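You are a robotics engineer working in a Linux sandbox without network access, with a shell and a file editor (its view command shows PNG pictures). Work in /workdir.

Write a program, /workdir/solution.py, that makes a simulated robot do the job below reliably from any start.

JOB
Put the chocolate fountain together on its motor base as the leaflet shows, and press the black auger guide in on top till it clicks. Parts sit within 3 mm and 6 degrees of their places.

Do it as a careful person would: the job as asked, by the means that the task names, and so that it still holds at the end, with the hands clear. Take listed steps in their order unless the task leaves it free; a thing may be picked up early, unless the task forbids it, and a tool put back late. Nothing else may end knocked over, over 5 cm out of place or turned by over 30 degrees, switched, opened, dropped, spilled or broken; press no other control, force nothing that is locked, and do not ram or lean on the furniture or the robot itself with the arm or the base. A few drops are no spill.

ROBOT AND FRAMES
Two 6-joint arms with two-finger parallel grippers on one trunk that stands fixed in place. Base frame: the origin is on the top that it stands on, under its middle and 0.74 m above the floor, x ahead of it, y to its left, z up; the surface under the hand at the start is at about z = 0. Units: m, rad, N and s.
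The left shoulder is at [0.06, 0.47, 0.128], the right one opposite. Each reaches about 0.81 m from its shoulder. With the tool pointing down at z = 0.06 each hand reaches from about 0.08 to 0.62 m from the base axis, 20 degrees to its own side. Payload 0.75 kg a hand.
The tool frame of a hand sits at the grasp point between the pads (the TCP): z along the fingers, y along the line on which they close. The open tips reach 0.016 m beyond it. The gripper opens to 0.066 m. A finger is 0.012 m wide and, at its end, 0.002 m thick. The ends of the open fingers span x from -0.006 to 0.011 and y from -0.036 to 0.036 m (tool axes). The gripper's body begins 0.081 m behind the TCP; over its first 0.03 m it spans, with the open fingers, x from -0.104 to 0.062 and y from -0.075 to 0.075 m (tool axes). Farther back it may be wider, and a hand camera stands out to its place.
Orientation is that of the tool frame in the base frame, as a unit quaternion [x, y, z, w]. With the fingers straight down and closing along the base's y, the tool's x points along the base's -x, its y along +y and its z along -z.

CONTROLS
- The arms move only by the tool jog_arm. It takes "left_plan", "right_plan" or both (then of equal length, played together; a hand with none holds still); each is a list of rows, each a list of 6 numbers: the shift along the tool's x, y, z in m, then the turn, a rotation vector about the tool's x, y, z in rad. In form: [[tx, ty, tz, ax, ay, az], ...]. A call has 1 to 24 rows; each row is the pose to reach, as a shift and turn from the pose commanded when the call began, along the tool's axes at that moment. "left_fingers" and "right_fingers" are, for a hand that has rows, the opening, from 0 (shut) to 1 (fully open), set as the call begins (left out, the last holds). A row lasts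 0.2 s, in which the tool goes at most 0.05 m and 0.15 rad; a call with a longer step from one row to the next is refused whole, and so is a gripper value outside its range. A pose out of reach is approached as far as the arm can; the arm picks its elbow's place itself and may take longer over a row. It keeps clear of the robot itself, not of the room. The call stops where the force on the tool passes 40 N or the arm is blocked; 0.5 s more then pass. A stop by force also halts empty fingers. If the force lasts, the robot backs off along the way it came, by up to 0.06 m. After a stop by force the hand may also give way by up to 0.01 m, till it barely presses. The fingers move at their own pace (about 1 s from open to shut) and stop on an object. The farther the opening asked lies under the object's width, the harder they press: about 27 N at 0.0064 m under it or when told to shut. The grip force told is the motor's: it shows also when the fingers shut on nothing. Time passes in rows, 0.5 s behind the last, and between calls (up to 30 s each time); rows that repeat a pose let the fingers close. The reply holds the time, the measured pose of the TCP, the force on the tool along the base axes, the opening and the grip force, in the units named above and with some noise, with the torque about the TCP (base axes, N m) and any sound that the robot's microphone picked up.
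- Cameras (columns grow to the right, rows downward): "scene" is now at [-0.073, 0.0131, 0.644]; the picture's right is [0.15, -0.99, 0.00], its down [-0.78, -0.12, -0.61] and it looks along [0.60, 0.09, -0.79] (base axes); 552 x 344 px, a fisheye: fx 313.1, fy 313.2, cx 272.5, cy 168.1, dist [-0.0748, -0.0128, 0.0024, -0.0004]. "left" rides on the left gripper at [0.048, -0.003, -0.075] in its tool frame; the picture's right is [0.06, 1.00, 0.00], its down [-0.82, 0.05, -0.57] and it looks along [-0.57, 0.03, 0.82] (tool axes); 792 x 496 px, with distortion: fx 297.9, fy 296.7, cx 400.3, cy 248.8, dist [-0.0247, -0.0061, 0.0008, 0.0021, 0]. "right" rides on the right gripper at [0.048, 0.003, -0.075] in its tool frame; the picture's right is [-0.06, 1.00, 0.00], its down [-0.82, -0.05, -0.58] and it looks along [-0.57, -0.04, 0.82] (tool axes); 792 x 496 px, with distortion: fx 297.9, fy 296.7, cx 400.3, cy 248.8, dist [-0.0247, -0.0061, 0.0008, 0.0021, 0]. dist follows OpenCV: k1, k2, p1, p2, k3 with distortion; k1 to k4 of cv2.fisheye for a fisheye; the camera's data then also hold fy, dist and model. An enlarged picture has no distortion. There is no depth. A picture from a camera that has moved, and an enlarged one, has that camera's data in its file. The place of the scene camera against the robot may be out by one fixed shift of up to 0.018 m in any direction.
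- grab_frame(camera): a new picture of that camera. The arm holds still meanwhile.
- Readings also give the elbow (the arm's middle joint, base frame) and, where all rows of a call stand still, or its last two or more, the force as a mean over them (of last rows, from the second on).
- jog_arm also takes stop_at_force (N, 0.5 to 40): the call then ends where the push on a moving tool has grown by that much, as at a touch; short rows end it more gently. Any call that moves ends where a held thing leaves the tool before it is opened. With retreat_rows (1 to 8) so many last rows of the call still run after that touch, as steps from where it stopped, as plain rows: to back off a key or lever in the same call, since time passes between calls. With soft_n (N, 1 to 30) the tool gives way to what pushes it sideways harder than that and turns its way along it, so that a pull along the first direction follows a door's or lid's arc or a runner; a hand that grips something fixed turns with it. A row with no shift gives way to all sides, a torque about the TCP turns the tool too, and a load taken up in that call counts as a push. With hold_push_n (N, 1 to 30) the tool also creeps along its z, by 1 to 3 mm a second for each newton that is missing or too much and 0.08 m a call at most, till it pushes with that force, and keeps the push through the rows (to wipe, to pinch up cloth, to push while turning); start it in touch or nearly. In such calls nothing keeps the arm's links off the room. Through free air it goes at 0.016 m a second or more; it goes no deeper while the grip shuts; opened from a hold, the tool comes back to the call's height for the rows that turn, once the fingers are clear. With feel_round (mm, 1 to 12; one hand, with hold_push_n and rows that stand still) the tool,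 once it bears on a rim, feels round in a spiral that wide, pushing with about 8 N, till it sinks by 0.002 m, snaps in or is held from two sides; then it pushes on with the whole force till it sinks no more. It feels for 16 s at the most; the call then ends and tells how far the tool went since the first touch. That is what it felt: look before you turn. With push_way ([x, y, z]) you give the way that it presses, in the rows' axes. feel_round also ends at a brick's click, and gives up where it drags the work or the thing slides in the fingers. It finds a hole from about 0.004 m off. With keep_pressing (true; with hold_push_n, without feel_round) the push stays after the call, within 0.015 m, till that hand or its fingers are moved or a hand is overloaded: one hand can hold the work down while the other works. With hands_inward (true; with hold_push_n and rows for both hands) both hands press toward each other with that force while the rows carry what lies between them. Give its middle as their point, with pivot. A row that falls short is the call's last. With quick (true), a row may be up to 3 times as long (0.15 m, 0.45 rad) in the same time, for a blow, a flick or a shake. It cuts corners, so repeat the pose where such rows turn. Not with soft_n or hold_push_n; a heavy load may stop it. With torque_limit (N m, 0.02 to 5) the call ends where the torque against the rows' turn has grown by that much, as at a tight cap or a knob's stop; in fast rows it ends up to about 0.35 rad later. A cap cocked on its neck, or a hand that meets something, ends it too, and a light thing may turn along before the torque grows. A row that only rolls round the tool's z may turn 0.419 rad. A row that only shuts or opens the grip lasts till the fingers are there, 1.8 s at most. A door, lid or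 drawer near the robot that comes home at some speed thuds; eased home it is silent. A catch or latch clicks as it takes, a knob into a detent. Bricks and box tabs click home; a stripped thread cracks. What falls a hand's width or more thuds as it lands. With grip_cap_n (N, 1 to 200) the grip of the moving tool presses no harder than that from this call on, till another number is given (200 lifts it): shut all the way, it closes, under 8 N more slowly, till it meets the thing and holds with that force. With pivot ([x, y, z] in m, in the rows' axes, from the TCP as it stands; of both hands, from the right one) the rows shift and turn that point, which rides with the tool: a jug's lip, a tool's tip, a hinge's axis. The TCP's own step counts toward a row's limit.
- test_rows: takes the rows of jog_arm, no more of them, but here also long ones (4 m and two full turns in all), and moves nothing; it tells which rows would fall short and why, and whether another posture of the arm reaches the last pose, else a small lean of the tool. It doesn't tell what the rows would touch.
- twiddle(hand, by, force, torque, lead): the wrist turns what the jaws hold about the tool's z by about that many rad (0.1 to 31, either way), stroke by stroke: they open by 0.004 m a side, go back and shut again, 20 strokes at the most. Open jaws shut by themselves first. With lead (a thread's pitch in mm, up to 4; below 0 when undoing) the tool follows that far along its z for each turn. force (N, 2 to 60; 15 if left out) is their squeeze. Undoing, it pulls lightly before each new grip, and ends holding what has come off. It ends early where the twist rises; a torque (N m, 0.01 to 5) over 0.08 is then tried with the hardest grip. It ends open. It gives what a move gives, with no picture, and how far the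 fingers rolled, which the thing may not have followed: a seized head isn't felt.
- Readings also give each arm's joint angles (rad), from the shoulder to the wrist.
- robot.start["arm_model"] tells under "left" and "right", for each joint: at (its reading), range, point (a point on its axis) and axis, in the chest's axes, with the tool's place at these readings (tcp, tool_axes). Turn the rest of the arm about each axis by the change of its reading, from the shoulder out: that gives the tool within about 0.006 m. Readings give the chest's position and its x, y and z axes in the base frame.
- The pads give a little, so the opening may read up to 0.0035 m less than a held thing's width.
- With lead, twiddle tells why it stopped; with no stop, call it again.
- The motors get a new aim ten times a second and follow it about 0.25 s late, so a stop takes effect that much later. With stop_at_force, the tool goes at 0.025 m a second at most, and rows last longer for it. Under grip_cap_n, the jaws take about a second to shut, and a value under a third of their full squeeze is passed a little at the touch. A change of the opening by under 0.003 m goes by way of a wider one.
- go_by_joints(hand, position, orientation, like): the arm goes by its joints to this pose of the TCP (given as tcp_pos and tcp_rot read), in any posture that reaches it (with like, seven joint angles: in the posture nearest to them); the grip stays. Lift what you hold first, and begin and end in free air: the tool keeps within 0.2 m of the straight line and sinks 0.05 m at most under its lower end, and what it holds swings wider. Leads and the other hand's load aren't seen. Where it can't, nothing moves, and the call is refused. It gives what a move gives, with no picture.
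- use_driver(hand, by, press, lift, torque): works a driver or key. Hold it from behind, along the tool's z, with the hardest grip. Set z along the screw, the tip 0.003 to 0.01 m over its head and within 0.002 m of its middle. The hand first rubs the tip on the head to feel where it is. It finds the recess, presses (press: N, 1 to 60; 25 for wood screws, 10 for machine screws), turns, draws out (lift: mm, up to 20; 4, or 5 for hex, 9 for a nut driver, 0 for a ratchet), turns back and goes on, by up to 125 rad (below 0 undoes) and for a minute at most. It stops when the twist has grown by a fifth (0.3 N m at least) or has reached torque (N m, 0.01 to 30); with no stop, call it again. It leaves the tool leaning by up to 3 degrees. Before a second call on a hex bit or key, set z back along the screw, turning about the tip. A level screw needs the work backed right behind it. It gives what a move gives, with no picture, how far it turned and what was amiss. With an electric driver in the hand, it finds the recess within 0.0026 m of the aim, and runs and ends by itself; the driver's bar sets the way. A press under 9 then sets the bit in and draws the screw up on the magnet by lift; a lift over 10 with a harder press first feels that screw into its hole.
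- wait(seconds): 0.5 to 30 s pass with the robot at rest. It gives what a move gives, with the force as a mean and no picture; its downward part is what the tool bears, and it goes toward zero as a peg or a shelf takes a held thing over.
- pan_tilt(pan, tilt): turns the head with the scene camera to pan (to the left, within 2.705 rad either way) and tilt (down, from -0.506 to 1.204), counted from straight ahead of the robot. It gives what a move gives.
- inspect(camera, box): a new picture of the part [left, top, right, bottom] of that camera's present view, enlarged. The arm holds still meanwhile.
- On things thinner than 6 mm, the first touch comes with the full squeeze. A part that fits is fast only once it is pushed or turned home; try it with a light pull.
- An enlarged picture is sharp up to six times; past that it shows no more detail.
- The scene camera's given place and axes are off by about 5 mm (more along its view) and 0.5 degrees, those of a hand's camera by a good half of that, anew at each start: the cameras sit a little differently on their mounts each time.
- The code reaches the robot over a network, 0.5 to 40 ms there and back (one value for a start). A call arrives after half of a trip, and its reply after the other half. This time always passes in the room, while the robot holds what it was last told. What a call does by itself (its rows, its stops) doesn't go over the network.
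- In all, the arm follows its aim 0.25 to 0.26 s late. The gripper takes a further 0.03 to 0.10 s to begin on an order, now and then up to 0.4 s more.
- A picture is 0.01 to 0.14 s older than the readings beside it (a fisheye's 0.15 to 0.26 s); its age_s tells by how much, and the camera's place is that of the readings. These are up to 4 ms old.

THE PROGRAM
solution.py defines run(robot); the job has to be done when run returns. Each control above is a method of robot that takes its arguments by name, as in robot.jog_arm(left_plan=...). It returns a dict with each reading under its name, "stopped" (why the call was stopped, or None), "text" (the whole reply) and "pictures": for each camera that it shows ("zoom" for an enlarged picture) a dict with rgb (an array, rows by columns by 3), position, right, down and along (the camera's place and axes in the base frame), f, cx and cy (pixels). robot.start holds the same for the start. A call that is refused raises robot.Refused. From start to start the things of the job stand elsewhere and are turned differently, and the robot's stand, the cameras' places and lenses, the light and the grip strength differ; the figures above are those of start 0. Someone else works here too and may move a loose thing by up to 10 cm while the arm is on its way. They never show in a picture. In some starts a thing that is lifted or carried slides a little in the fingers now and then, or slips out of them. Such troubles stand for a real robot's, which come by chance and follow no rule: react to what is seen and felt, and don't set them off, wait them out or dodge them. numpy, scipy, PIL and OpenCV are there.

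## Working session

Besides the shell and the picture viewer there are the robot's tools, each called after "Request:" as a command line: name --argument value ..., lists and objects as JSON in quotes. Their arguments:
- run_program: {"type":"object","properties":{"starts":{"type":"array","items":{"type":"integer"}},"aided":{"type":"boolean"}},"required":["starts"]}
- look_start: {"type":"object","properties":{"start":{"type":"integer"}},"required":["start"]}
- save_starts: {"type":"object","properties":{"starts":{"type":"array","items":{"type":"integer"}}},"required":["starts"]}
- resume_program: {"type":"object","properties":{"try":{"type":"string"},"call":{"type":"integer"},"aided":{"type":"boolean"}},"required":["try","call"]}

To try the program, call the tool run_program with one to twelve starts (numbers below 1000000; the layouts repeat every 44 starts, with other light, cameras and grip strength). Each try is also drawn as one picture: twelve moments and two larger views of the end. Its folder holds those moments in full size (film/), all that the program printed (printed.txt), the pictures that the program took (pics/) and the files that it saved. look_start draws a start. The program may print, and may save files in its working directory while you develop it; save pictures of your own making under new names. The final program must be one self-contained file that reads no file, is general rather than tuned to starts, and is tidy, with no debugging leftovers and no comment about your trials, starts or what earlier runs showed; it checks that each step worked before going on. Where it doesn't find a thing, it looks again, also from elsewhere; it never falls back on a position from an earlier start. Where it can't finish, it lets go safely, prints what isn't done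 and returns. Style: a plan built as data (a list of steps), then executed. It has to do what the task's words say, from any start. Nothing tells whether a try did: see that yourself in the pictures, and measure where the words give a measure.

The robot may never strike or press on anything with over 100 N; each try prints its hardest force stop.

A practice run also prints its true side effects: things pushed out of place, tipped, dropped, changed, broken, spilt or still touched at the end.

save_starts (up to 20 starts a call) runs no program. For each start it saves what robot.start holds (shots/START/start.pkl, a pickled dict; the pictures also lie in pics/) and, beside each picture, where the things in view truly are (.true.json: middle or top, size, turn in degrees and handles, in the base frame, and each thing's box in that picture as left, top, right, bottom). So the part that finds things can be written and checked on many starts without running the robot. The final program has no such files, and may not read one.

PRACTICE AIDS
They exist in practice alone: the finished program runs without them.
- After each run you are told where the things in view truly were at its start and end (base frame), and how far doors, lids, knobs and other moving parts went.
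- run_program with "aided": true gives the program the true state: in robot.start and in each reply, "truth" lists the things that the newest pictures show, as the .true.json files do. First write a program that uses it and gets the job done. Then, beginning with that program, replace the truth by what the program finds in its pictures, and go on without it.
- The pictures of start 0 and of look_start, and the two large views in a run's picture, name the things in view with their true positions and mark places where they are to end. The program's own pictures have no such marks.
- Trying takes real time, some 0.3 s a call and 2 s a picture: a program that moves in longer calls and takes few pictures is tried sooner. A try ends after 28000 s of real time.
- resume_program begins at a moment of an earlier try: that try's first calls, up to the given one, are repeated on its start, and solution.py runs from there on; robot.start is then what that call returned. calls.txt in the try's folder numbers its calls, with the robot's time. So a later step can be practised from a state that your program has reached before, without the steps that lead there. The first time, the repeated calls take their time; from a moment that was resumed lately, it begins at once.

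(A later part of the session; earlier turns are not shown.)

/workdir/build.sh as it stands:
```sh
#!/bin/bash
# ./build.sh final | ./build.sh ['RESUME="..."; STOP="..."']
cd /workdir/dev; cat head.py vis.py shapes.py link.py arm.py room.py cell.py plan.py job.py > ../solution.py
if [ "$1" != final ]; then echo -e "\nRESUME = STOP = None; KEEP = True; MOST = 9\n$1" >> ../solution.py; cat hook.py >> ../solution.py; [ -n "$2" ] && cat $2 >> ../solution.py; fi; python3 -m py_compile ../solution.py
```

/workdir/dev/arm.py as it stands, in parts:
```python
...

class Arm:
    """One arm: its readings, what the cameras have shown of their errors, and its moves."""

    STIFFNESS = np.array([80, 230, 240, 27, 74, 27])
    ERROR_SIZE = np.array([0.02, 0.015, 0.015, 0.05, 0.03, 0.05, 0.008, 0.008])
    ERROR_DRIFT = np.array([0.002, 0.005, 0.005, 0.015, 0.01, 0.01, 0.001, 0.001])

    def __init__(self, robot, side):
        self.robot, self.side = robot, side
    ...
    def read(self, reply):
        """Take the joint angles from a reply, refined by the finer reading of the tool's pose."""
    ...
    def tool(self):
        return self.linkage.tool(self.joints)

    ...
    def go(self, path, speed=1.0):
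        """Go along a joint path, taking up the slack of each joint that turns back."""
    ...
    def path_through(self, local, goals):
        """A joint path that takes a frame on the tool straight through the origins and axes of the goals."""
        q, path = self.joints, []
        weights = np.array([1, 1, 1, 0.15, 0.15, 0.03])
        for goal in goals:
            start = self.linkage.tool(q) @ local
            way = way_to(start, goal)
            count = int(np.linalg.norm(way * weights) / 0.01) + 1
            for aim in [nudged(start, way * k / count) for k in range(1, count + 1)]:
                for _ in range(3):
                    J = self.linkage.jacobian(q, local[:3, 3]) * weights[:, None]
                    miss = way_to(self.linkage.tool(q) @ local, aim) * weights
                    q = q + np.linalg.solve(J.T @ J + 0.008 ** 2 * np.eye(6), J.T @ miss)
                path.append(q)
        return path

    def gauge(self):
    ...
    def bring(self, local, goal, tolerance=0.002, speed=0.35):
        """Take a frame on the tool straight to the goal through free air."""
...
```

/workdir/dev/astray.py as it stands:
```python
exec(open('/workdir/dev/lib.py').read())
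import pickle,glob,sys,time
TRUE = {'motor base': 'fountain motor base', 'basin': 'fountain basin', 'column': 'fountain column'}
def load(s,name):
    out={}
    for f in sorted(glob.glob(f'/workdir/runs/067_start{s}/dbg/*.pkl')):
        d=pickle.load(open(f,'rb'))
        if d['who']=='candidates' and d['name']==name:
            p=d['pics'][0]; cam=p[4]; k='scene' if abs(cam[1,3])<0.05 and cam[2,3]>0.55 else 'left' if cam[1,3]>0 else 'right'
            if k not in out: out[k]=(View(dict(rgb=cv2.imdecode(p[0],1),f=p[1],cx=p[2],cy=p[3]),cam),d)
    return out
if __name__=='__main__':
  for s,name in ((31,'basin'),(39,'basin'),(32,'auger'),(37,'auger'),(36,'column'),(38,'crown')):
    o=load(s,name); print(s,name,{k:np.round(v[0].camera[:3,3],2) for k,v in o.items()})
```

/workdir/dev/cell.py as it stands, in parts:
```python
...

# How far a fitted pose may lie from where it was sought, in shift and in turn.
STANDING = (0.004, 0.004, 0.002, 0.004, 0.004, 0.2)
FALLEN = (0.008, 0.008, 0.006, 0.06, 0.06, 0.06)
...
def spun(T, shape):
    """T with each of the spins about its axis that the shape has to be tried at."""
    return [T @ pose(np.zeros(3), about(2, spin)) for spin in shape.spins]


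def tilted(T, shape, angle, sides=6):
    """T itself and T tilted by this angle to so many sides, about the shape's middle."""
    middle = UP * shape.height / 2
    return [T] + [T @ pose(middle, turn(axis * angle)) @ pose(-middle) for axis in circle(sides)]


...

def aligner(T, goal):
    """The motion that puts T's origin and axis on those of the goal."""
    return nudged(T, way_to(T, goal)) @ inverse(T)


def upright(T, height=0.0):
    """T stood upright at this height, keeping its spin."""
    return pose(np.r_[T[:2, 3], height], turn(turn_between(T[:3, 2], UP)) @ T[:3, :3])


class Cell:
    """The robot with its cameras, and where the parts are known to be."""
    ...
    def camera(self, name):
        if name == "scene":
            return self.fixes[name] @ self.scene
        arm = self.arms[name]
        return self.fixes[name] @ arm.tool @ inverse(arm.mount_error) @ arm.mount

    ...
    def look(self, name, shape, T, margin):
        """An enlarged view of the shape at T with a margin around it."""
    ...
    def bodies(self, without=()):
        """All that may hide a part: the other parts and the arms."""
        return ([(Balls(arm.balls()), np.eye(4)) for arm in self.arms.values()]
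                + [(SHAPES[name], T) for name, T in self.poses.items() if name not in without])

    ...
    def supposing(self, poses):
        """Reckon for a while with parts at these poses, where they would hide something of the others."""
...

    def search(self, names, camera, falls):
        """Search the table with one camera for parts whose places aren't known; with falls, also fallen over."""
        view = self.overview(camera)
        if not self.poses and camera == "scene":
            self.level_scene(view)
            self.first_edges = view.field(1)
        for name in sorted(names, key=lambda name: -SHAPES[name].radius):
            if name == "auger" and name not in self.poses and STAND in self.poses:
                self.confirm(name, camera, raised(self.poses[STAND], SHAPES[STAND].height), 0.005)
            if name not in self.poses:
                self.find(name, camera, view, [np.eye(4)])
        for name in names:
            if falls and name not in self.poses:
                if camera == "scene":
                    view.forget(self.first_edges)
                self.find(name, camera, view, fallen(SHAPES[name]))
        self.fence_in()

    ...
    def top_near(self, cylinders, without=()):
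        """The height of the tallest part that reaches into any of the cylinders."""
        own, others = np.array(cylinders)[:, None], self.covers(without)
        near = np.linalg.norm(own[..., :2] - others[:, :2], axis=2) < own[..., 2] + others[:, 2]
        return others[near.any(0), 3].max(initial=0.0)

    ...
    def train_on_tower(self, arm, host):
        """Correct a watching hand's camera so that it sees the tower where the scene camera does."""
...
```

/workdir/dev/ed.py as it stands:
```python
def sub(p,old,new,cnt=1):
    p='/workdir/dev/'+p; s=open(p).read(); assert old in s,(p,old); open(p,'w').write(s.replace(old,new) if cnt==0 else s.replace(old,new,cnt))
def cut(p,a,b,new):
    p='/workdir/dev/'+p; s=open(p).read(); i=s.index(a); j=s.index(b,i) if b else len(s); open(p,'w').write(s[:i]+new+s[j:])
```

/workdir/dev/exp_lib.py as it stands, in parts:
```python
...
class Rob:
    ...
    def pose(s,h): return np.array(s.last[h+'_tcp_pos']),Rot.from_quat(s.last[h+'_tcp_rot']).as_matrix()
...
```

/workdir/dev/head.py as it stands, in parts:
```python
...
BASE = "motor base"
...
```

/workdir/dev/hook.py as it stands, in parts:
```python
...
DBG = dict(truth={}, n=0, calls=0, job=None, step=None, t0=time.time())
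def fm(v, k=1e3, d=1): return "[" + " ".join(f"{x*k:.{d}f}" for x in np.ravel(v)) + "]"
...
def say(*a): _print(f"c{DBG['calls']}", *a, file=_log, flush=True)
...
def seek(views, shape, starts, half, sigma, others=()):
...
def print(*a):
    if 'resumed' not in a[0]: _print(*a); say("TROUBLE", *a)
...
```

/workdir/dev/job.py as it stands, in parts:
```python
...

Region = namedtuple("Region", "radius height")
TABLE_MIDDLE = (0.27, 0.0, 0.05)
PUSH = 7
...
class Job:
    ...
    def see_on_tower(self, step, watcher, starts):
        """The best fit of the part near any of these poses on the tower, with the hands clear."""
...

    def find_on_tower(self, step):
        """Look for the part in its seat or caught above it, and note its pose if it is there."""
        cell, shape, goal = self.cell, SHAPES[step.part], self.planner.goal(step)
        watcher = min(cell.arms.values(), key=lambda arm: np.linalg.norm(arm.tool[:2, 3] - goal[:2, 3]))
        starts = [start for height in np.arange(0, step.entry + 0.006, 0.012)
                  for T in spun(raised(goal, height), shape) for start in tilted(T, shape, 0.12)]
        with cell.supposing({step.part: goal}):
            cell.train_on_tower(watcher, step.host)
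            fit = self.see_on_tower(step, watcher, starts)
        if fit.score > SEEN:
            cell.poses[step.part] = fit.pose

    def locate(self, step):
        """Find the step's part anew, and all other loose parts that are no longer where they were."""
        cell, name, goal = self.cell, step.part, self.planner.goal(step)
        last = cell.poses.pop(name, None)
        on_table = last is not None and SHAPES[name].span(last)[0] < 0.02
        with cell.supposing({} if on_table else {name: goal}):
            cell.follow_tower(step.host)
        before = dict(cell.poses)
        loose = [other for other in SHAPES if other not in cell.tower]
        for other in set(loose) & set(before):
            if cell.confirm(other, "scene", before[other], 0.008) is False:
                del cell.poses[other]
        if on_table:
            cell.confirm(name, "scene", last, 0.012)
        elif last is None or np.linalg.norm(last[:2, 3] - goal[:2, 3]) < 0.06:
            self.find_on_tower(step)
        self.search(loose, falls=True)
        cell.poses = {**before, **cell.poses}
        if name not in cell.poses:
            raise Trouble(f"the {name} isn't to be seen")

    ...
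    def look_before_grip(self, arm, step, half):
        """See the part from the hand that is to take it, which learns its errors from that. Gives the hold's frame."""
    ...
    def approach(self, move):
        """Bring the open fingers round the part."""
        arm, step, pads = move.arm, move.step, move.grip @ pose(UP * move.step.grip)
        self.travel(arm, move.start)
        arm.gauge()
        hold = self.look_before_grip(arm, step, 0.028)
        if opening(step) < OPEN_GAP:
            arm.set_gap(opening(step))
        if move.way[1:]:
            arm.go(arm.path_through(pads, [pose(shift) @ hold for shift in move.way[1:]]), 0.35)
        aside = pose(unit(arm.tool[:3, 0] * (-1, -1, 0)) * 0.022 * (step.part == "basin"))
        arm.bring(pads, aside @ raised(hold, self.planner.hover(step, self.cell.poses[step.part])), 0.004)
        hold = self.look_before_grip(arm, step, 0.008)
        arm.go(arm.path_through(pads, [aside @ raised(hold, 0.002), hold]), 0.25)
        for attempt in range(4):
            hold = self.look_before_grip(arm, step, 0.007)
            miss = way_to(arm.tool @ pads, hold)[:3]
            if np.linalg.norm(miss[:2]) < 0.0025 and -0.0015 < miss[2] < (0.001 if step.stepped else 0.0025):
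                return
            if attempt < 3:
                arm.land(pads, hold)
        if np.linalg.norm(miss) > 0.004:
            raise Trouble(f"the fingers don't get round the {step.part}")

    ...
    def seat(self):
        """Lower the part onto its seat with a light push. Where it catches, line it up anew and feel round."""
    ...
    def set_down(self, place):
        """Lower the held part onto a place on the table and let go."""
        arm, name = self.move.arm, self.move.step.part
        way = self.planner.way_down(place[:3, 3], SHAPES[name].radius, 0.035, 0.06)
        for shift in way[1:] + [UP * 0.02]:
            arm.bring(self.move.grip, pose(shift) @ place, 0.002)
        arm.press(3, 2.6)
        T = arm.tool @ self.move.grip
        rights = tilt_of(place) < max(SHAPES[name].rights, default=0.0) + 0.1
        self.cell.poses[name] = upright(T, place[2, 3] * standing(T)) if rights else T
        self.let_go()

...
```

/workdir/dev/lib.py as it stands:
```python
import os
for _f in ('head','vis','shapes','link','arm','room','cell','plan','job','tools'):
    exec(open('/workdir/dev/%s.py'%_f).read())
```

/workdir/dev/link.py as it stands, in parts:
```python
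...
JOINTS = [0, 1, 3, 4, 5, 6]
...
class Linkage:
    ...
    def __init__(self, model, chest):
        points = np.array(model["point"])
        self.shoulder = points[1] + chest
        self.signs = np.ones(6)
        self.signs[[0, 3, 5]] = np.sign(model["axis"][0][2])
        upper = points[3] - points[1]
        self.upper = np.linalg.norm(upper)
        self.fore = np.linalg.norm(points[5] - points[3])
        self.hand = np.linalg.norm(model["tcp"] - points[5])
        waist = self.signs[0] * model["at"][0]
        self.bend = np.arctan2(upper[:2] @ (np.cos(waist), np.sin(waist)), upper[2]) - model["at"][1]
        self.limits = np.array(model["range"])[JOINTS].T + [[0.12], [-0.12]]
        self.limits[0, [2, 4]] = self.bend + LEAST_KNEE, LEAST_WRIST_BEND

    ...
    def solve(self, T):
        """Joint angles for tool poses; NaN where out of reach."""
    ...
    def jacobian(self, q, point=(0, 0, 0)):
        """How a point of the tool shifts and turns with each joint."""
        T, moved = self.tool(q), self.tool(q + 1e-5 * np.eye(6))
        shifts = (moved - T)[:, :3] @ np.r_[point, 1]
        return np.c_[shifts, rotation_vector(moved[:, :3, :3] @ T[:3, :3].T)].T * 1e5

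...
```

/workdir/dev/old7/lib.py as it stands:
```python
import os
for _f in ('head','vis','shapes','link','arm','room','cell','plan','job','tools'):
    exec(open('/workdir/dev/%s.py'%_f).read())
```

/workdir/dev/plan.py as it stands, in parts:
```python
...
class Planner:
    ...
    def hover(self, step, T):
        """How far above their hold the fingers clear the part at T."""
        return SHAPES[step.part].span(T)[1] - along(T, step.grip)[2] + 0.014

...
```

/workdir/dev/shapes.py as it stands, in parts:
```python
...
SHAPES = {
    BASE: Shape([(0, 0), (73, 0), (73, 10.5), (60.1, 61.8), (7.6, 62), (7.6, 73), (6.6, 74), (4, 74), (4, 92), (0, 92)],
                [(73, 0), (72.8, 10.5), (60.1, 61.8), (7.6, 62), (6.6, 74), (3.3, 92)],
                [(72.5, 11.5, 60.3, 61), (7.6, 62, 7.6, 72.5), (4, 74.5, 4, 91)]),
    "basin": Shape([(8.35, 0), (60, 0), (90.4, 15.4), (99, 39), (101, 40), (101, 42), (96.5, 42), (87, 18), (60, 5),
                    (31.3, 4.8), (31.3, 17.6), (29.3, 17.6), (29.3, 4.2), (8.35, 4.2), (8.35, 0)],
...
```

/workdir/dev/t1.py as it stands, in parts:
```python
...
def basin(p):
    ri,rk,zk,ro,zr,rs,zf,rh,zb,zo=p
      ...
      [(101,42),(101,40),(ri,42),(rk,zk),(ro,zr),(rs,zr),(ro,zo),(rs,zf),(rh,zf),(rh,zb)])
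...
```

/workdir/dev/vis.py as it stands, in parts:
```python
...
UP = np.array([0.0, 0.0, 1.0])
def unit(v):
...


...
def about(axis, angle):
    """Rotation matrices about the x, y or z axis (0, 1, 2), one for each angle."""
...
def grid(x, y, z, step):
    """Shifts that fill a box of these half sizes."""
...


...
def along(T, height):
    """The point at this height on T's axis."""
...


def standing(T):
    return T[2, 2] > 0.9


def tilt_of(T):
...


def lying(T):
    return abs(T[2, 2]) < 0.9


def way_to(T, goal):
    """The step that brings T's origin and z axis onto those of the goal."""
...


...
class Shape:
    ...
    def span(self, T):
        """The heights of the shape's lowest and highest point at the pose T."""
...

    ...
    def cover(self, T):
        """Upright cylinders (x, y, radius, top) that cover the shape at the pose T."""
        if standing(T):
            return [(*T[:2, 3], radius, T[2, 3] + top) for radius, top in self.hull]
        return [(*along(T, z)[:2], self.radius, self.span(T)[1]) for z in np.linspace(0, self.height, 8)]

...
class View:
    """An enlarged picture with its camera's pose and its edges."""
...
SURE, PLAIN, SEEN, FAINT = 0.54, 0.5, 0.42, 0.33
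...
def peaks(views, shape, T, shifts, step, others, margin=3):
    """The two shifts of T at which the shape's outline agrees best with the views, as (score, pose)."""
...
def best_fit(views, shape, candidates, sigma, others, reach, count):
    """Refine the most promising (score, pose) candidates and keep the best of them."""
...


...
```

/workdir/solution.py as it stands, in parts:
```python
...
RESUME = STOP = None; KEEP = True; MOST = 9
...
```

```bash
cd /workdir/dev && cat > astray2.py <<'EOF'
exec(open('/workdir/dev/astray.py').read().split("if __name__")[0])
def attitudes(shape):
    tilts = np.arange(0.2, 1.6 if shape.height > 0.1 else 1.1, 0.2)
    turns = [about(2, np.linspace(0, 2*np.pi, int(48*np.sin(tilt)), endpoint=False)) @ about(1, tilt) for tilt in tilts]
    turns = np.vstack([np.eye(3)[None], *turns])
    return pose(-turns[:, :, 2] * shape.height / 2, turns)
def astray(views, shape, foot, top, others):
    shifts, found = grid(0.135, 0.135, 0, 0.003), []
    for height, T in itertools.product(np.arange(0.06, top + shape.height/2, 0.05), attitudes(shape)):
        found += peaks(views[:1], shape, pose(foot + UP*height) @ T, shifts, 0.003, [], -300)
    found.sort(key=lambda p:-p[0]); both=[]
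    for s, T in found[:N1]:
        ray = unit(along(T, shape.height/2) - views[0].camera[:3,3])
        both.append(peaks(views, shape, T, np.outer(np.arange(-0.06,0.06,0.002), ray), 0.004, others)[0])
    fit = best_fit(views, shape, both, FALLEN, others, 0.005, 20)
    fit2 = seek(views, shape, spun(fit.pose, shape), (0.008,)*3, FALLEN, others)
    return found, fit, fit2
N1=300
def allviews(s):
    out={}
    for f in sorted(glob.glob(f'/workdir/runs/067_start{s}/dbg/*.pkl'))[::-1]:
        d=pickle.load(open(f,'rb'))
        if d['who']=='candidates':
            p=d['pics'][0]; cam=p[4]; k='scene' if abs(cam[1,3])<0.05 and cam[2,3]>0.55 else 'left' if cam[1,3]>0 else 'right'
            out[k]=(View(dict(rgb=cv2.imdecode(p[0],1),f=p[1],cx=p[2],cy=p[3]),cam),d)
    return out
for s,name,side in ((31,'basin','left'),(39,'basin','right'),(32,'auger','right'),(37,'auger','left'),(37,'auger','right')):
    o=load(s,name); d=o['scene'][1]; shape=SHAPES[name]
    others=[(SHAPES[k],T) for k,T in d['poses'].items() if k!=name]
    top=max(SHAPES[k].span(d['poses'][k])[1] for k in d['tower']); t=time.time()
    found,fit,fit2=astray([o['scene'][0],o[side][0]],shape,d['poses'][BASE][:3,3],top,others)
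    tr=d['truth'][TRUE.get(name,name)]
    print(s,name,side,'%.0fs'%(time.time()-t),'true',tr['centre'],tr['tilt'],*['| %.2f n%d %s %.0f'%(f.score,f.count,np.round(along(f.pose,shape.height/2),3),np.degrees(tilt_of(f.pose))) for f in (fit,fit2)])
EOF
python astray2.py
```

```text
31 basin left 9s true [0.327, 0.009, 0.063] 28 | 0.52 n910 [0.327 0.009 0.06 ] 30 | 0.53 n910 [0.327 0.009 0.06 ] 30
39 basin right 8s true [0.435, 0.042, 0.053] 31 | 0.43 n761 [0.442 0.051 0.041] 32 | 0.53 n780 [0.433 0.048 0.052] 32
32 auger right 15s true [0.258, 0.064, 0.103] 66 | 0.43 n365 [0.26  0.059 0.103] 66 | 0.45 n371 [0.259 0.059 0.104] 66
37 auger left 15s true [0.454, 0.055, 0.104] 65 | 0.30 n341 [ 0.381 -0.073  0.198] 46 | 0.30 n342 [ 0.381 -0.073  0.198] 46
37 auger right 14s true [0.454, 0.055, 0.104] 65 | 0.45 n351 [0.444 0.061 0.102] 65 | 0.48 n343 [0.442 0.061 0.101] 65
```

```bash
cd /workdir/dev && mkdir -p old11 && cp head.py vis.py shapes.py link.py arm.py room.py cell.py plan.py job.py old11/ && cat > /tmp/e.py <<'EOF'
exec(open('ed.py').read())
sub('vis.py', 'return T[2, 2] > 0.9', 'return T[2, 2] > 0.8')
sub('vis.py', 'return abs(T[2, 2]) < 0.9', 'return abs(T[2, 2]) < 0.8')
sub('vis.py', '''        if standing(T):
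            return [(*T[:2, 3], radius''', '''        if tilt_of(T) < 0.2:
            return [(*T[:2, 3], radius''')
sub('job.py', 'upright(T, place[2, 3] * standing(T)) if rights else T', 'upright(T, place[2, 3] * (tilt_of(place) < 0.1)) if rights else T')
sub('job.py', 'Region = namedtuple("Region", "radius height")\n', '')
sub('cell.py', '''# How far a fitted pose may lie''', '''Region = namedtuple("Region", "radius height")
# How far a fitted pose may lie''')
sub('cell.py', 'def aligner(T, goal):', '''def askew(shape):
    """The attitudes in which the shape can be caught on the tower, with its middle at the origin."""
    turns = np.vstack([about(2, np.linspace(0, 2 * np.pi, max(int(48 * np.sin(tilt)), 1), endpoint=False))
                       @ about(1, tilt) for tilt in np.arange(0, 1.7 if shape.height > 0.1 else 1.1, 0.2)])
    return pose(-turns[:, :, 2] * shape.height / 2, turns)


def aligner(T, goal):''')
sub('cell.py', '    def search(self, names, camera, falls):', '''    def find_astray(self, name, hand):
        """Look for a part that hangs on the tower or lies in the basin. Its height takes a second camera to tell."""
        shape, foot, others = SHAPES[name], self.poses[BASE], self.bodies([name])
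        top = self.top_near([(*foot[:2, 3], 0.0)], [name]) + shape.height / 2
        region = Region(0.11 + max(shape.radius, shape.height / 2), top + shape.height / 2)
        views = [self.look(camera, region, foot, 0.0) for camera in ("scene", hand)]
        shifts, depths = grid(0.135, 0.135, 0, 0.003), np.arange(-0.06, 0.06, 0.002)
        found = [peak for height, T in itertools.product(np.arange(0.06, top, 0.05), askew(shape))
                 for peak in peaks(views[:1], shape, pose(along(foot, height)) @ T, shifts, 0.003, [], -300)]
        placed = []
        for _, T in sorted(found, key=lambda peak: -peak[0])[:300]:
            ray = unit(along(T, shape.height / 2) - views[0].camera[:3, 3])
            placed += peaks(views, shape, T, np.outer(depths, ray), 0.004, others)[:1]
        T = best_fit(views, shape, placed, FALLEN, others, 0.005, 20).pose
        views = [self.look(camera, shape, T, 0.02) for camera in ("scene", hand)]
        T = seek(views, shape, spun(T, shape), (0.015,) * 3, FALLEN, others).pose
        if all(refine([view], shape, T, FALLEN, others, 0.004).score > SEEN for view in views):
            self.poses[name] = T

    def search(self, names, camera, falls):''')
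cut('job.py', '    def find_on_tower(self, step):', '    def locate(self, step):', '''    def find_on_tower(self, step, in_line):
        """Look for the part at the tower with one hand after the other; with in_line, first right above its seat."""
        cell, name, shape, goal = self.cell, step.part, SHAPES[step.part], self.planner.goal(step)
        starts = [start for height in np.arange(0, step.entry + 0.006, 0.012)
                  for T in spun(raised(goal, height), shape) for start in tilted(T, shape, 0.12)]
        for arm in sorted(cell.arms.values(), key=lambda arm: np.linalg.norm(arm.tool[:2, 3] - goal[:2, 3])):
            with contextlib.suppress(Trouble):
                with cell.supposing({name: goal}):
                    cell.train_on_tower(arm, step.host)
                    fit = in_line and self.see_on_tower(step, arm, starts)
                if fit and fit.score > SEEN:
                    cell.poses[name] = fit.pose
                else:
                    cell.find_astray(name, arm.side)
            if name in cell.poses:
                return

''')
sub('job.py', '''        elif last is None or np.linalg.norm(last[:2, 3] - goal[:2, 3]) < 0.06:
            self.find_on_tower(step)
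''', '''        else:
            self.find_on_tower(step, last is None or np.linalg.norm(last[:2, 3] - goal[:2, 3]) < 0.06)
''')
sub('job.py', '''        aside = pose(unit(arm.tool[:3, 0] * (-1, -1, 0)) * 0.022 * (step.part == "basin"))
        arm.bring(pads, aside @ raised(hold, self.planner.hover(step, self.cell.poses[step.part])), 0.004)
        hold = self.look_before_grip(arm, step, 0.008)
        arm.go(arm.path_through(pads, [aside @ raised(hold, 0.002), hold]), 0.25)
''', '''        up = hold[:3, 2] if 0.1 < tilt_of(hold) and standing(hold) else UP
        aside = unit(np.cross(up, np.cross(up, arm.tool[:3, 0]))) * 0.022 * (step.part == "basin")
        arm.bring(pads, pose(aside + up * self.planner.hover(step, self.cell.poses[step.part])) @ hold, 0.004)
        hold = self.look_before_grip(arm, step, 0.008)
        arm.go(arm.path_through(pads, [pose(aside + up * 0.002) @ hold, hold]), 0.25)
''')
sub('link.py', '''        self.limits = np.array(model["range"])[JOINTS].T + [[0.12], [-0.12]]
''', '''        self.ends = np.array(model["range"])[JOINTS].T + [[0.07], [-0.07]]
        self.limits = self.ends + [[0.05], [-0.05]]
''')
sub('arm.py', '''                    J = self.linkage.jacobian(q, local[:3, 3]) * weights[:, None]
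                    miss = way_to(self.linkage.tool(q) @ local, aim) * weights
                    q = q + np.linalg.solve(J.T @ J + 0.008 ** 2 * np.eye(6), J.T @ miss)
''', '''                    J = self.linkage.jacobian(q, local[:3, 3]) * weights[:, None]
                    miss = way_to(self.linkage.tool(q) @ local, aim) * weights
                    step = damped(J, miss)
                    at_end = np.where(step < 0, q + step < low, q + step > high)
                    q = q + damped(J * ~at_end, miss)
''')
sub('arm.py', '''        q, path = self.joints, []
        weights''', '''        q, path, (low, high) = self.joints, [], self.linkage.ends
        weights''')
sub('arm.py', 'class Arm:', '''def damped(jacobian, miss):
    """The joint step that best makes up for a miss, without going wild where joints line up."""
    return np.linalg.solve(jacobian.T @ jacobian + 0.008 ** 2 * np.eye(6), jacobian.T @ miss)


class Arm:''')
EOF
python /tmp/e.py && python - <<'EOF'
import numpy as np
up=np.array([0,0,1.]); x=np.array([-0.9,0.1,0.3])
print(np.cross(up,np.cross(up,x)), x*(-1,-1,0))
EOF
cat >> hook.py <<'EOF'
_astray = Cell.find_astray
def find_astray(self, name, hand):
    global refine
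    t = time.process_time(); old = refine; seen = []
    def spy(*a, **k): r = old(*a, **k); seen.append(r); return r
    refine = spy
    try: _astray(self, name, hand)
    finally: refine = old
    T, tr = seen[-1].pose, DBG['truth'].get(TRUE.get(name, name)) or {}
    say('MOVED astray', name, hand, name in self.poses, *['%.2f n%d' % (f.score, f.count) for f in seen[-3:]], fm(along(T, SHAPES[name].height / 2), d=0), '%.0f' % np.degrees(tilt_of(T)), 'true', tr.get('centre'), tr.get('tilt'), '%.0fs' % (time.process_time() - t))
Cell.find_astray = find_astray
EOF
cd .. ; for s in 31 32 33 35 36 37 38 39; do echo $s $(grep -A3 "MOVED DROP" runs/067_start$s/dbg.txt | grep -o "again state_[0-9]*") / $(grep -o "again state_[0-9]*" runs/067_start$s/dbg.txt | cut -d_ -f2); done
```

```text
[ 0.9 -0.1  0. ] [ 0.9 -0.1  0. ]
31 again state_54 / 54 121 187 254 320
32 again state_70 again state_123 / 70 123 188 254 340 426
33 again state_70 again state_365 again state_466 / 70 365 466 469 472 475 478
35 again state_95 / 48 95 110 124 138
36 again state_64 / 64 176 180 212 233 261
37 again state_154 / 36 154 225 288 354 420
38 again state_178 again state_427 / 178 427 468 542 581 615
39 again state_58 / 58 140 221 305 389
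```

```bash
cd /workdir && cat > rs.sh <<'EOF'
./build.sh 'MOST=3; KEEP=True; import os; _s=int(re.search(r"start(\d+)", os.getcwd())[1]); _t={31:(54,"auger"),39:(58,"auger"),35:(95,"auger"),32:(123,"column"),37:(154,"column"),38:(427,"auger guide"),33:(466,"auger guide"),36:(176,"large tier")}[_s]; RESUME={_s:"067_start%d/state_%d"%(_s,_t[0])}; STOP=_t[1]'
EOF
bash rs.sh
```

```text
(no output)
```

Request:
resume_program --try "067_start39" --call 58 --aided true

```text
start 39: the program ran to its end; ended at 209 s after 79 calls; force stops 2, the hardest at 40 N; side effects: none; picture: runs/068_start39/film.png
truly, at the start (base frame, m): fountain motor base middle [0.321, 0.027, 0.046], turned -90.0 degrees; fountain basin middle [0.389, 0.304, 0.021], turned -86.0 degrees; auger middle [0.219, 0.173, 0.083], turned -101.0 degrees; fountain column middle [0.162, -0.059, 0.074], turned 136.0 degrees; large tier middle [0.47, -0.309, 0.017], turned -96.0 degrees; medium tier middle [0.404, -0.132, 0.017], turned -95.0 degrees; small tier middle [0.14, -0.252, 0.017], turned 178.0 degrees; crown middle [0.247, -0.258, 0.011], turned -151.0 degrees; auger guide middle [0.263, -0.143, 0.017], turned 166.0 degrees; auger stand middle [0.219, 0.173, 0.015], turned -101.0 degrees; leaflet middle [0.619, 0.01, 0.133], turned -90.0 degrees; purple tea tin middle [0.345, -0.44, 0.03], turned -65.0 degrees; green tea tin middle [0.435, -0.44, 0.03], turned -92.0 degrees; red tea tin middle [0.345, -0.525, 0.03], turned -74.0 degrees; yellow tea tin middle [0.435, -0.525, 0.03], turned -101.0 degrees; tea scoop middle [0.245, -0.53, 0.009], turned -90.0 degrees
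truly, at the end (base frame, m): fountain motor base middle [0.321, 0.027, 0.046], turned -90.0 degrees; fountain basin middle [0.437, 0.042, 0.052], turned -118.0 degrees; auger middle [0.219, 0.173, 0.083], turned -101.0 degrees; fountain column middle [0.162, -0.059, 0.074], turned 136.0 degrees; large tier middle [0.47, -0.309, 0.017], turned -96.0 degrees; medium tier middle [0.404, -0.132, 0.017], turned -95.0 degrees; small tier middle [0.14, -0.252, 0.017], turned 178.0 degrees; crown middle [0.247, -0.258, 0.011], turned -151.0 degrees; auger guide middle [0.263, -0.143, 0.017], turned 166.0 degrees; leaflet middle [0.621, 0.01, 0.133], turned -90.0 degrees; auger stand middle [0.219, 0.173, 0.015], turned -101.0 degrees; purple tea tin middle [0.345, -0.44, 0.03], turned -65.0 degrees; green tea tin middle [0.435, -0.44, 0.03], turned -92.0 degrees; red tea tin middle [0.345, -0.525, 0.03], turned -74.0 degrees; tea scoop middle [0.245, -0.53, 0.009], turned -90.0 degrees; yellow tea tin middle [0.435, -0.525, 0.03], turned -101.0 degrees
Trouble: something is in the left hand's way.
Trouble: the left arm didn't get there: stopped in row 8 (left hand): the force on the tool passed its limit at 40 N (the readings are from after the stop); the commanded pose is now the measured one.
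Trouble: the left arm didn't get there: stopped in row 6 (left hand): the force on the tool passed its limit at 40 N (the readings are from after the stop); the commanded pose is now the measured one.
```

Request:
resume_program --try "067_start32" --call 123 --aided true

```text
start 32: the program ran to its end; ended at 254 s after 104 calls; force stops 0; side effects: none; picture: runs/069_start32/film.png
truly, at the start (base frame, m): fountain motor base middle [0.299, -0.011, 0.046], turned -83.0 degrees; fountain basin middle [0.388, 0.252, 0.021], turned -178.0 degrees; auger middle [0.152, 0.274, 0.083], turned -91.0 degrees; fountain column middle [0.192, 0.183, 0.074], turned 72.0 degrees; large tier middle [0.412, -0.29, 0.017], turned -91.0 degrees; medium tier middle [0.44, -0.115, 0.017], turned -90.0 degrees; small tier middle [0.26, -0.231, 0.017], turned -94.0 degrees; crown middle [0.144, -0.05, 0.011], turned -172.0 degrees; auger guide middle [0.163, -0.134, 0.017], turned 41.0 degrees; purple tea tin middle [0.345, -0.44, 0.03], turned -65.0 degrees; green tea tin middle [0.435, -0.44, 0.03], turned -92.0 degrees; auger stand middle [0.152, 0.274, 0.015], turned -91.0 degrees; red tea tin middle [0.345, -0.525, 0.03], turned -74.0 degrees; leaflet middle [0.619, 0.01, 0.133], turned -90.0 degrees; yellow tea tin middle [0.435, -0.525, 0.03], turned -101.0 degrees; tea scoop middle [0.245, -0.53, 0.009], turned -90.0 degrees
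truly, at the end (base frame, m): fountain motor base middle [0.299, -0.011, 0.046], turned -83.0 degrees; fountain basin middle [0.298, -0.011, 0.083], turned 151.0 degrees; auger middle [0.299, -0.011, 0.145], turned -27.0 degrees; fountain column middle [0.192, 0.183, 0.074], turned 72.0 degrees; large tier middle [0.412, -0.29, 0.017], turned -91.0 degrees; medium tier middle [0.44, -0.115, 0.017], turned -90.0 degrees; small tier middle [0.26, -0.231, 0.017], turned -94.0 degrees; crown middle [0.144, -0.05, 0.011], turned -172.0 degrees; auger guide middle [0.163, -0.134, 0.017], turned 41.0 degrees; purple tea tin middle [0.345, -0.44, 0.03], turned -65.0 degrees; auger stand middle [0.151, 0.277, 0.015], turned -91.0 degrees; green tea tin middle [0.435, -0.44, 0.03], turned -92.0 degrees; red tea tin middle [0.345, -0.525, 0.03], turned -74.0 degrees; tea scoop middle [0.245, -0.53, 0.009], turned -90.0 degrees; yellow tea tin middle [0.435, -0.525, 0.03], turned -101.0 degrees; blue tea tin middle [0.345, -0.61, 0.03], turned -83.0 degrees
Trouble: the auger doesn't sit in its place.
```

```bash
cd /workdir; grep -v " confirm \|gauge\|follow_tower\|train_on" runs/068_start39/dbg.txt | cut -c1-175 | head -24; echo; grep "astray\|see_on_tower\| move \|TROUBLE\|MOVED\|press (" runs/069_start32/dbg.txt | cut -c1-210
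```

```text
c58 ===== again state_58 real 57s cpu 0s {'left': '[14 -0 -0 -58 67 -14]', 'right': '[6 -1 1 20 -28 -66]'}
c60 MOVED fountain basin [0.401, 0.037, 0.075] [0.437, 0.042, 0.052] tilt 31
c60   left rise miss [0.4 -1.0 -2.3 1.4 1.2] F [-6.4 9.4 -4.5] gap [66.0]
c61   left travel miss [4.8 3.0 -2.5 -7.5 11.3] F [5.5 -0.9 3.3] gap [66.0]
c76 #52 see_on_tower basin score 0.11 n1236 moved [-0.5 0.3 0.9 55.6 -98.4] SEAT [-0.5 0.3 0.9 55.6 -98.4] ERR [-118.6 -15.9 31.7] tilt 31 A [-0.7 -0.3 0.4] [0.1 -0.1 0.1]
c76 #52 see_on_tower basin score 0.00 n0 moved [0.0 0.0 0.0 0.0 0.0] sd [10.0 10.0 10.0] SEAT [-0.5 0.3 0.9 55.6 -98.4] ERR [-118.6 -15.9 31.7] tilt 31 A 
c80 #53 find_astray basin score 0.56 n1249 moved [0.3 0.0 -0.3 3.0 -3.9]
c80 MOVED astray basin left True 0.56 n1249 0.71 n598 0.74 n632 [435 53 54] 31 true [0.437, 0.042, 0.052] 31 9s
c84 move basin 0.31 left [-0.70 0.73 0.69 -0.46 1.62 0.02] [-1.05 0.27 1.55 -0.02 0.90 0.05] [0 0 127] lean 24
c85   left travel miss [-1.3 0.3 12.4 -10.2 -20.5] F [-10.1 9.0 -3.6] gap [66.0]
c90 #57 look_before_grip basin score 0.82 n440 moved [-5.6 -1.4 2.3 6.2 3.5]
c92   left bring miss [3.1 -0.8 -8.0 4.9 0.0] F [-14.3 14.5 -4.7] gap [66.0]
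c96   left land miss [2.1 -1.6 23.5 -34.4 -38.0] F [-5.1 5.6 -0.5] gap [66.0]
c99   left land miss [-1.1 0.8 3.2 1.5 3.9] F [5.2 -3.4 -0.1] gap [66.0]
c99 TROUBLE Trouble: something is in the left hand's way.
c99 ===== again state_99 real 137s cpu 16s {'left': '[16 4 -2 -42 64 -3]', 'right': '[6 1 3 21 -29 -72]'}
c101   left rise miss [-0.8 -1.4 -7.8 10.3 7.7] F [7.0 -9.0 0.5] gap [66.0]
c103   left travel miss [0.9 -0.8 -13.6 -10.5 7.5] F [3.1 -2.1 4.0] gap [66.0]
c104   right travel miss [1.4 0.2 -3.3 4.0 7.8] F [3.9 0.3 3.3] gap [66.0]
c118 move basin 1.47 left [-0.74 0.76 0.60 -0.35 1.69 -0.27] [-1.04 0.27 1.56 -0.04 0.90 0.09] [0 0 128] lean 24
c119   left travel miss [3.5 3.7 16.9 -20.0 -28.0] F [-8.7 9.7 -2.6] gap [66.0]
c123   creep [0.1 -0.0 -0.0] [-0.5 -0.4 -0.9]
c124 #76 look_before_grip basin score 0.82 n479 moved [0.3 0.0 -2.9 3.6 -15.8]
c127   left bring miss [0.7 1.8 0.1 3.8 5.9] F [0.6 -1.4 -1.8] gap [66.0]

c142 #82 see_on_tower auger score 0.12 n700 moved [-15.0 6.9 -4.2 -15.0 117.8] SEAT [-15.0 6.9 -4.2 -15.0 117.8] ERR [34.4 -67.0 37.3] tilt 66 A [0.2 0.1 -0.6] [-0.1 1.9 -0.9]
c142 #82 see_on_tower auger score 0.00 n0 moved [0.0 0.0 0.0 0.0 0.0] sd [10.0 10.0 10.0] SEAT [-15.0 6.9 -4.2 -15.0 117.8] ERR [34.4 -67.0 37.3] tilt 66 A 
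c146 #83 find_astray auger score 0.43 n867 moved [-16.3 10.7 7.0 23.2 12.7]
c146 MOVED astray auger right True 0.43 n867 0.55 n418 0.52 n439 [267 56 98] 66 true [0.258, 0.064, 0.103] 66 17s
c150 move auger 0.88 left [-1.47 -0.11 1.66 0.62 1.24 2.02] [-1.10 0.33 1.01 -0.01 1.35 0.02] [0 0 154] lean 25
c199   press (7, 3.6)  F [3.1 -5.5 2.8] gap [8.6] z 205.2
c210 #101 see_on_tower auger score 0.48 n739 moved [0.1 0.2 -1.6 4.9 -1.0] SEAT [0.8 -0.2 -14.3 2.3 -0.2] ERR [0.8 -0.4 -14.3] tilt 0 A [0.4 0.3 -0.9] [-0.1 1.9 -0.9]
c210 #101 see_on_tower auger score 0.54 n716 moved [-0.2 -0.1 -0.1 -1.3 1.5] sd [0.5 0.6 0.8] SEAT [0.6 -0.3 -14.3 1.0 1.3] ERR [0.7 -0.3 -14.3] tilt 0 A 
c210 TROUBLE Trouble: the auger doesn't sit in its place.
c227 #117 see_on_tower auger score 0.60 n697 moved [0.9 -0.2 0.4 1.1 -0.7] SEAT [0.9 -0.2 0.4 1.1 -0.7] ERR [0.8 -0.3 0.4] tilt 0 A [0.2 0.2 -0.6] [0.2 2.1 -1.0]
c227 #117 see_on_tower auger score 0.69 n672 moved [-0.1 -0.1 0.2 -0.6 0.8] sd [0.5 0.5 0.8] SEAT [0.8 -0.3 0.6 0.5 0.1] ERR [0.8 -0.3 0.6] tilt 0 A 
```

View /workdir/runs/068_start39/film.png

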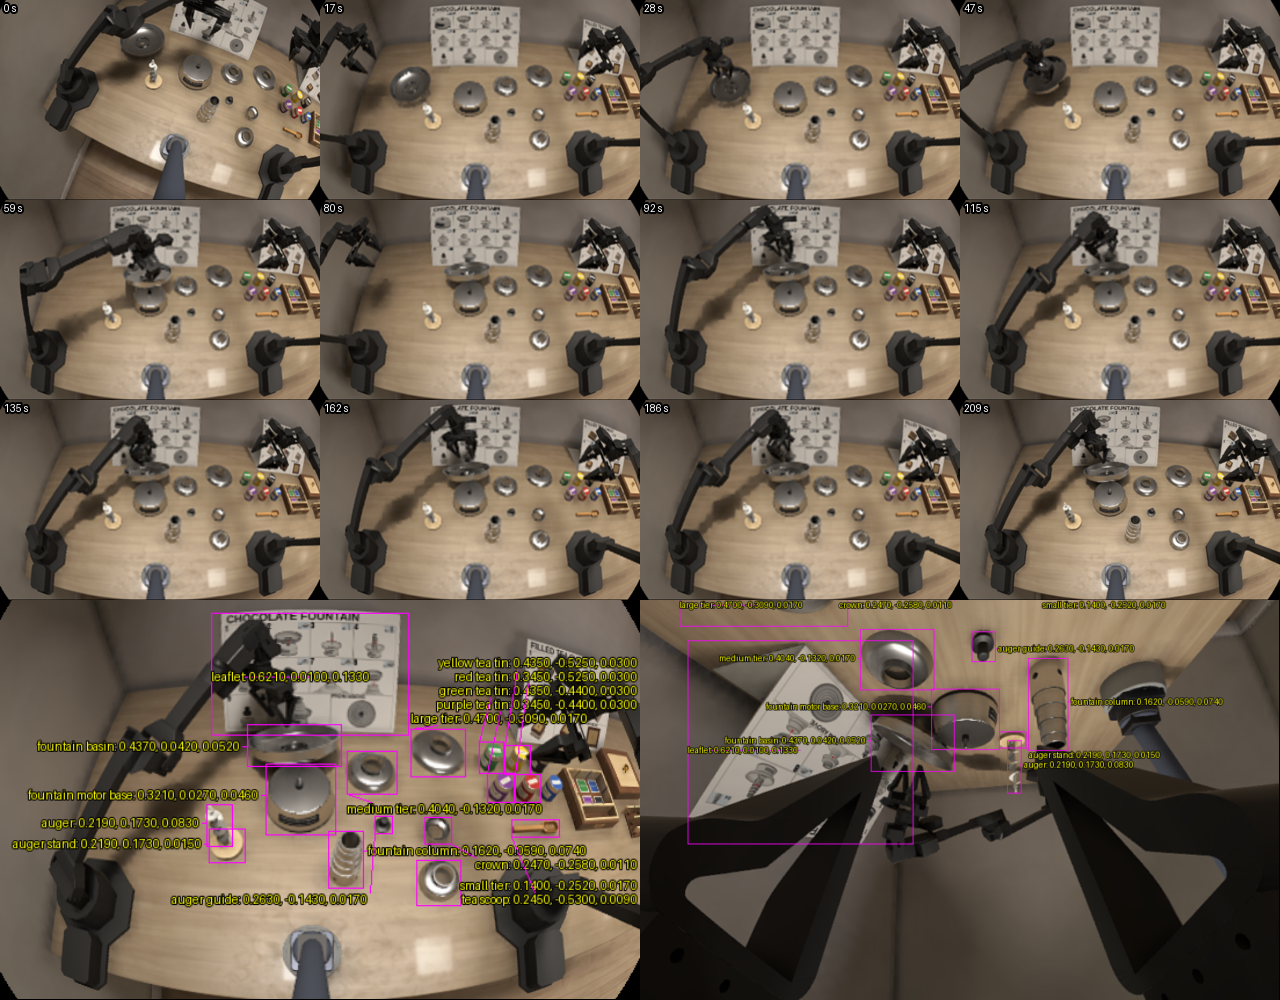

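```bash
cd /workdir && grep -v " confirm \|gauge\|follow_tower\|train_on" runs/068_start39/dbg.txt | cut -c1-150 | sed -n 25,50p; ls runs/068_start39/dbg | grep jpg | tail -5
```

```text
c133 STOPPED jog_arm stopped in row 8 (left hand): the force on the tool passed its limit at 40 N (the readings are from after the stop)
c134   aim_at play moved [-0.6 0.5 8.0] F [-4.1 4.8 -2.1] [-8.3 6.4 -1.2] dt 0.8
c134 TROUBLE Trouble: the left arm didn't get there: stopped in row 8 (left hand): the force on the tool passed its limit at 40 N (the readings are fr
c134 ===== again state_134 real 197s cpu 20s {'left': '[16 2 -2 -44 65 -4]', 'right': '[7 -0 3 22 -32 -72]'}
c135   creep [0.2 0.2 -1.5] [-0.7 -0.4 -0.4]
c136 STOPPED jog_arm stopped in row 6 (left hand): the force on the tool passed its limit at 40 N (the readings are from after the stop)
c137   aim_at play moved [0.7 -1.1 2.1] F [-1.2 0.9 -2.8] [-2.8 1.2 0.9] dt 0.9
c137 TROUBLE Trouble: the left arm didn't get there: stopped in row 6 (left hand): the force on the tool passed its limit at 40 N (the readings are fr
c137 ===== again state_137 real 201s cpu 20s {'left': '[16 2 -2 -44 65 -4]', 'right': '[7 -0 3 22 -32 -72]'}
c137 END real 201s
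072_0.jpg
073_0.jpg
074_0.jpg
075_0.jpg
076_0.jpg
```

Request:
resume_program --try "067_start31" --call 54 --aided true

```text
start 31: the program ran to its end; ended at 276 s after 144 calls; force stops 0; side effects: none; picture: runs/070_start31/film.png
truly, at the start (base frame, m): fountain motor base middle [0.287, 0.101, 0.046], turned 158.0 degrees; fountain basin middle [0.305, 0.31, 0.021], turned -90.0 degrees; auger middle [0.098, 0.343, 0.083], turned -117.0 degrees; fountain column middle [0.058, 0.095, 0.074], turned -55.0 degrees; large tier middle [0.294, -0.227, 0.017], turned -92.0 degrees; medium tier middle [0.335, -0.078, 0.017], turned -90.0 degrees; small tier middle [0.005, -0.273, 0.017], turned -152.0 degrees; crown middle [0.132, -0.114, 0.011], turned 33.0 degrees; auger guide middle [0.044, -0.079, 0.017], turned 138.0 degrees; leaflet middle [0.519, 0.06, 0.133], turned -90.0 degrees; green tea tin middle [0.335, -0.39, 0.03], turned -92.0 degrees; purple tea tin middle [0.245, -0.39, 0.03], turned -65.0 degrees; auger stand middle [0.098, 0.343, 0.015], turned -117.0 degrees; yellow tea tin middle [0.335, -0.475, 0.03], turned -101.0 degrees; red tea tin middle [0.245, -0.475, 0.03], turned -74.0 degrees
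truly, at the end (base frame, m): fountain motor base middle [0.287, 0.101, 0.046], turned 158.0 degrees; fountain basin middle [0.287, 0.101, 0.083], turned -40.0 degrees; auger middle [0.098, 0.343, 0.083], turned -117.0 degrees; fountain column middle [0.058, 0.095, 0.074], turned -55.0 degrees; large tier middle [0.294, -0.227, 0.017], turned -92.0 degrees; medium tier middle [0.339, -0.1, 0.017], turned -91.0 degrees; small tier middle [0.005, -0.273, 0.017], turned -152.0 degrees; crown middle [0.132, -0.114, 0.011], turned 33.0 degrees; auger guide middle [0.044, -0.079, 0.017], turned 138.0 degrees; green tea tin middle [0.335, -0.39, 0.03], turned -92.0 degrees; purple tea tin middle [0.245, -0.39, 0.03], turned -65.0 degrees; yellow tea tin middle [0.335, -0.475, 0.03], turned -101.0 degrees; red tea tin middle [0.245, -0.475, 0.03], turned -74.0 degrees; auger stand middle [0.098, 0.343, 0.015], turned -117.0 degrees; black tea tin middle [0.335, -0.56, 0.03], turned -110.0 degrees; blue tea tin middle [0.245, -0.56, 0.03], turned -83.0 degrees
```

Request:
resume_program --try "067_start35" --call 95 --aided true

```text
start 35: the program ran to its end; ended at 396 s after 161 calls; force stops 0; side effects: none; picture: runs/071_start35/film.png
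truly, at the start (base frame, m): fountain motor base middle [0.227, 0.196, 0.046], turned -21.0 degrees; fountain basin middle [0.431, 0.477, 0.021], turned -168.0 degrees; auger middle [0.156, 0.348, 0.083], turned -91.0 degrees; fountain column middle [0.12, 0.045, 0.074], turned 34.0 degrees; large tier middle [0.472, -0.2, 0.017], turned -102.0 degrees; medium tier middle [0.428, 0.025, 0.017], turned -87.0 degrees; small tier middle [0.143, -0.264, 0.017], turned -67.0 degrees; crown middle [0.165, -0.149, 0.011], turned 154.0 degrees; auger guide middle [0.361, 0.225, 0.017], turned 107.0 degrees; leaflet middle [0.619, 0.11, 0.133], turned -90.0 degrees; purple tea tin middle [0.345, -0.34, 0.03], turned -65.0 degrees; green tea tin middle [0.435, -0.34, 0.03], turned -92.0 degrees; auger stand middle [0.156, 0.348, 0.015], turned -91.0 degrees; red tea tin middle [0.345, -0.425, 0.03], turned -74.0 degrees; yellow tea tin middle [0.435, -0.425, 0.03], turned -101.0 degrees; tea scoop middle [0.245, -0.43, 0.009], turned -90.0 degrees
truly, at the end (base frame, m): fountain motor base middle [0.227, 0.196, 0.046], turned -21.0 degrees; fountain basin middle [0.227, 0.196, 0.083], turned 99.0 degrees; auger middle [0.155, 0.35, 0.083], turned -86.0 degrees; fountain column middle [0.12, 0.045, 0.074], turned 34.0 degrees; large tier middle [0.472, -0.2, 0.017], turned -102.0 degrees; medium tier middle [0.428, 0.025, 0.017], turned -87.0 degrees; small tier middle [0.143, -0.264, 0.017], turned -67.0 degrees; crown middle [0.165, -0.149, 0.011], turned 154.0 degrees; auger guide middle [0.361, 0.225, 0.017], turned 107.0 degrees; purple tea tin middle [0.345, -0.34, 0.03], turned -65.0 degrees; red tea tin middle [0.345, -0.425, 0.03], turned -74.0 degrees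; auger stand middle [0.155, 0.351, 0.015], turned -89.0 degrees; green tea tin middle [0.435, -0.34, 0.03], turned -92.0 degrees; tea scoop middle [0.245, -0.43, 0.009], turned -90.0 degrees; yellow tea tin middle [0.435, -0.425, 0.03], turned -101.0 degrees; blue tea tin middle [0.345, -0.51, 0.03], turned -83.0 degrees
Trouble: the basin isn't to be seen.
```

Request:
resume_program --try "067_start38" --call 427 --aided true

```text
start 38: the program ran to its end; ended at 899 s after 192 calls; force stops 0; side effects: none; picture: runs/072_start38/film.png
truly, at the start (base frame, m): fountain motor base middle [0.308, 0.023, 0.046], turned -99.0 degrees; fountain basin middle [0.392, 0.259, 0.021], turned -94.0 degrees; auger middle [0.149, 0.282, 0.083], turned -122.0 degrees; fountain column middle [0.076, 0.125, 0.074], turned 64.0 degrees; large tier middle [0.46, -0.29, 0.017], turned -100.0 degrees; medium tier middle [0.411, -0.125, 0.017], turned -81.0 degrees; small tier middle [0.103, -0.268, 0.017], turned 172.0 degrees; crown middle [0.212, -0.185, 0.011], turned 51.0 degrees; auger guide middle [0.106, -0.021, 0.017], turned 134.0 degrees; leaflet middle [0.617, 0.027, 0.133], turned -90.0 degrees; auger stand middle [0.149, 0.282, 0.015], turned -122.0 degrees; purple tea tin middle [0.345, -0.44, 0.03], turned -65.0 degrees; green tea tin middle [0.435, -0.44, 0.03], turned -92.0 degrees; red tea tin middle [0.345, -0.525, 0.03], turned -74.0 degrees; tea scoop middle [0.245, -0.53, 0.009], turned -90.0 degrees; yellow tea tin middle [0.435, -0.525, 0.03], turned -101.0 degrees
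truly, at the end (base frame, m): fountain motor base middle [0.308, 0.023, 0.046], turned -99.0 degrees; fountain basin middle [0.308, 0.024, 0.083], turned -122.0 degrees; fountain column middle [0.309, 0.024, 0.14], turned 28.0 degrees; large tier middle [0.309, 0.024, 0.124], turned -56.0 degrees; medium tier middle [0.309, 0.024, 0.15], turned -67.0 degrees; small tier middle [0.309, 0.024, 0.176], turned -160.0 degrees; crown middle [0.316, 0.024, 0.219], turned 54.0 degrees; auger guide middle [0.106, -0.021, 0.017], turned 134.0 degrees; auger stand middle [0.146, 0.282, 0.015], turned -122.0 degrees; purple tea tin middle [0.345, -0.44, 0.03], turned -65.0 degrees; green tea tin middle [0.435, -0.44, 0.03], turned -92.0 degrees; red tea tin middle [0.345, -0.525, 0.03], turned -74.0 degrees; yellow tea tin middle [0.435, -0.525, 0.03], turned -101.0 degrees; tea scoop middle [0.245, -0.53, 0.009], turned -90.0 degrees; blue tea tin middle [0.345, -0.61, 0.03], turned -83.0 degrees; black tea tin middle [0.435, -0.61, 0.03], turned -110.0 degrees
Trouble: the crown isn't where it was.
Trouble: the crown isn't to be seen.
Trouble: the left arm didn't get there: it fell short.
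```

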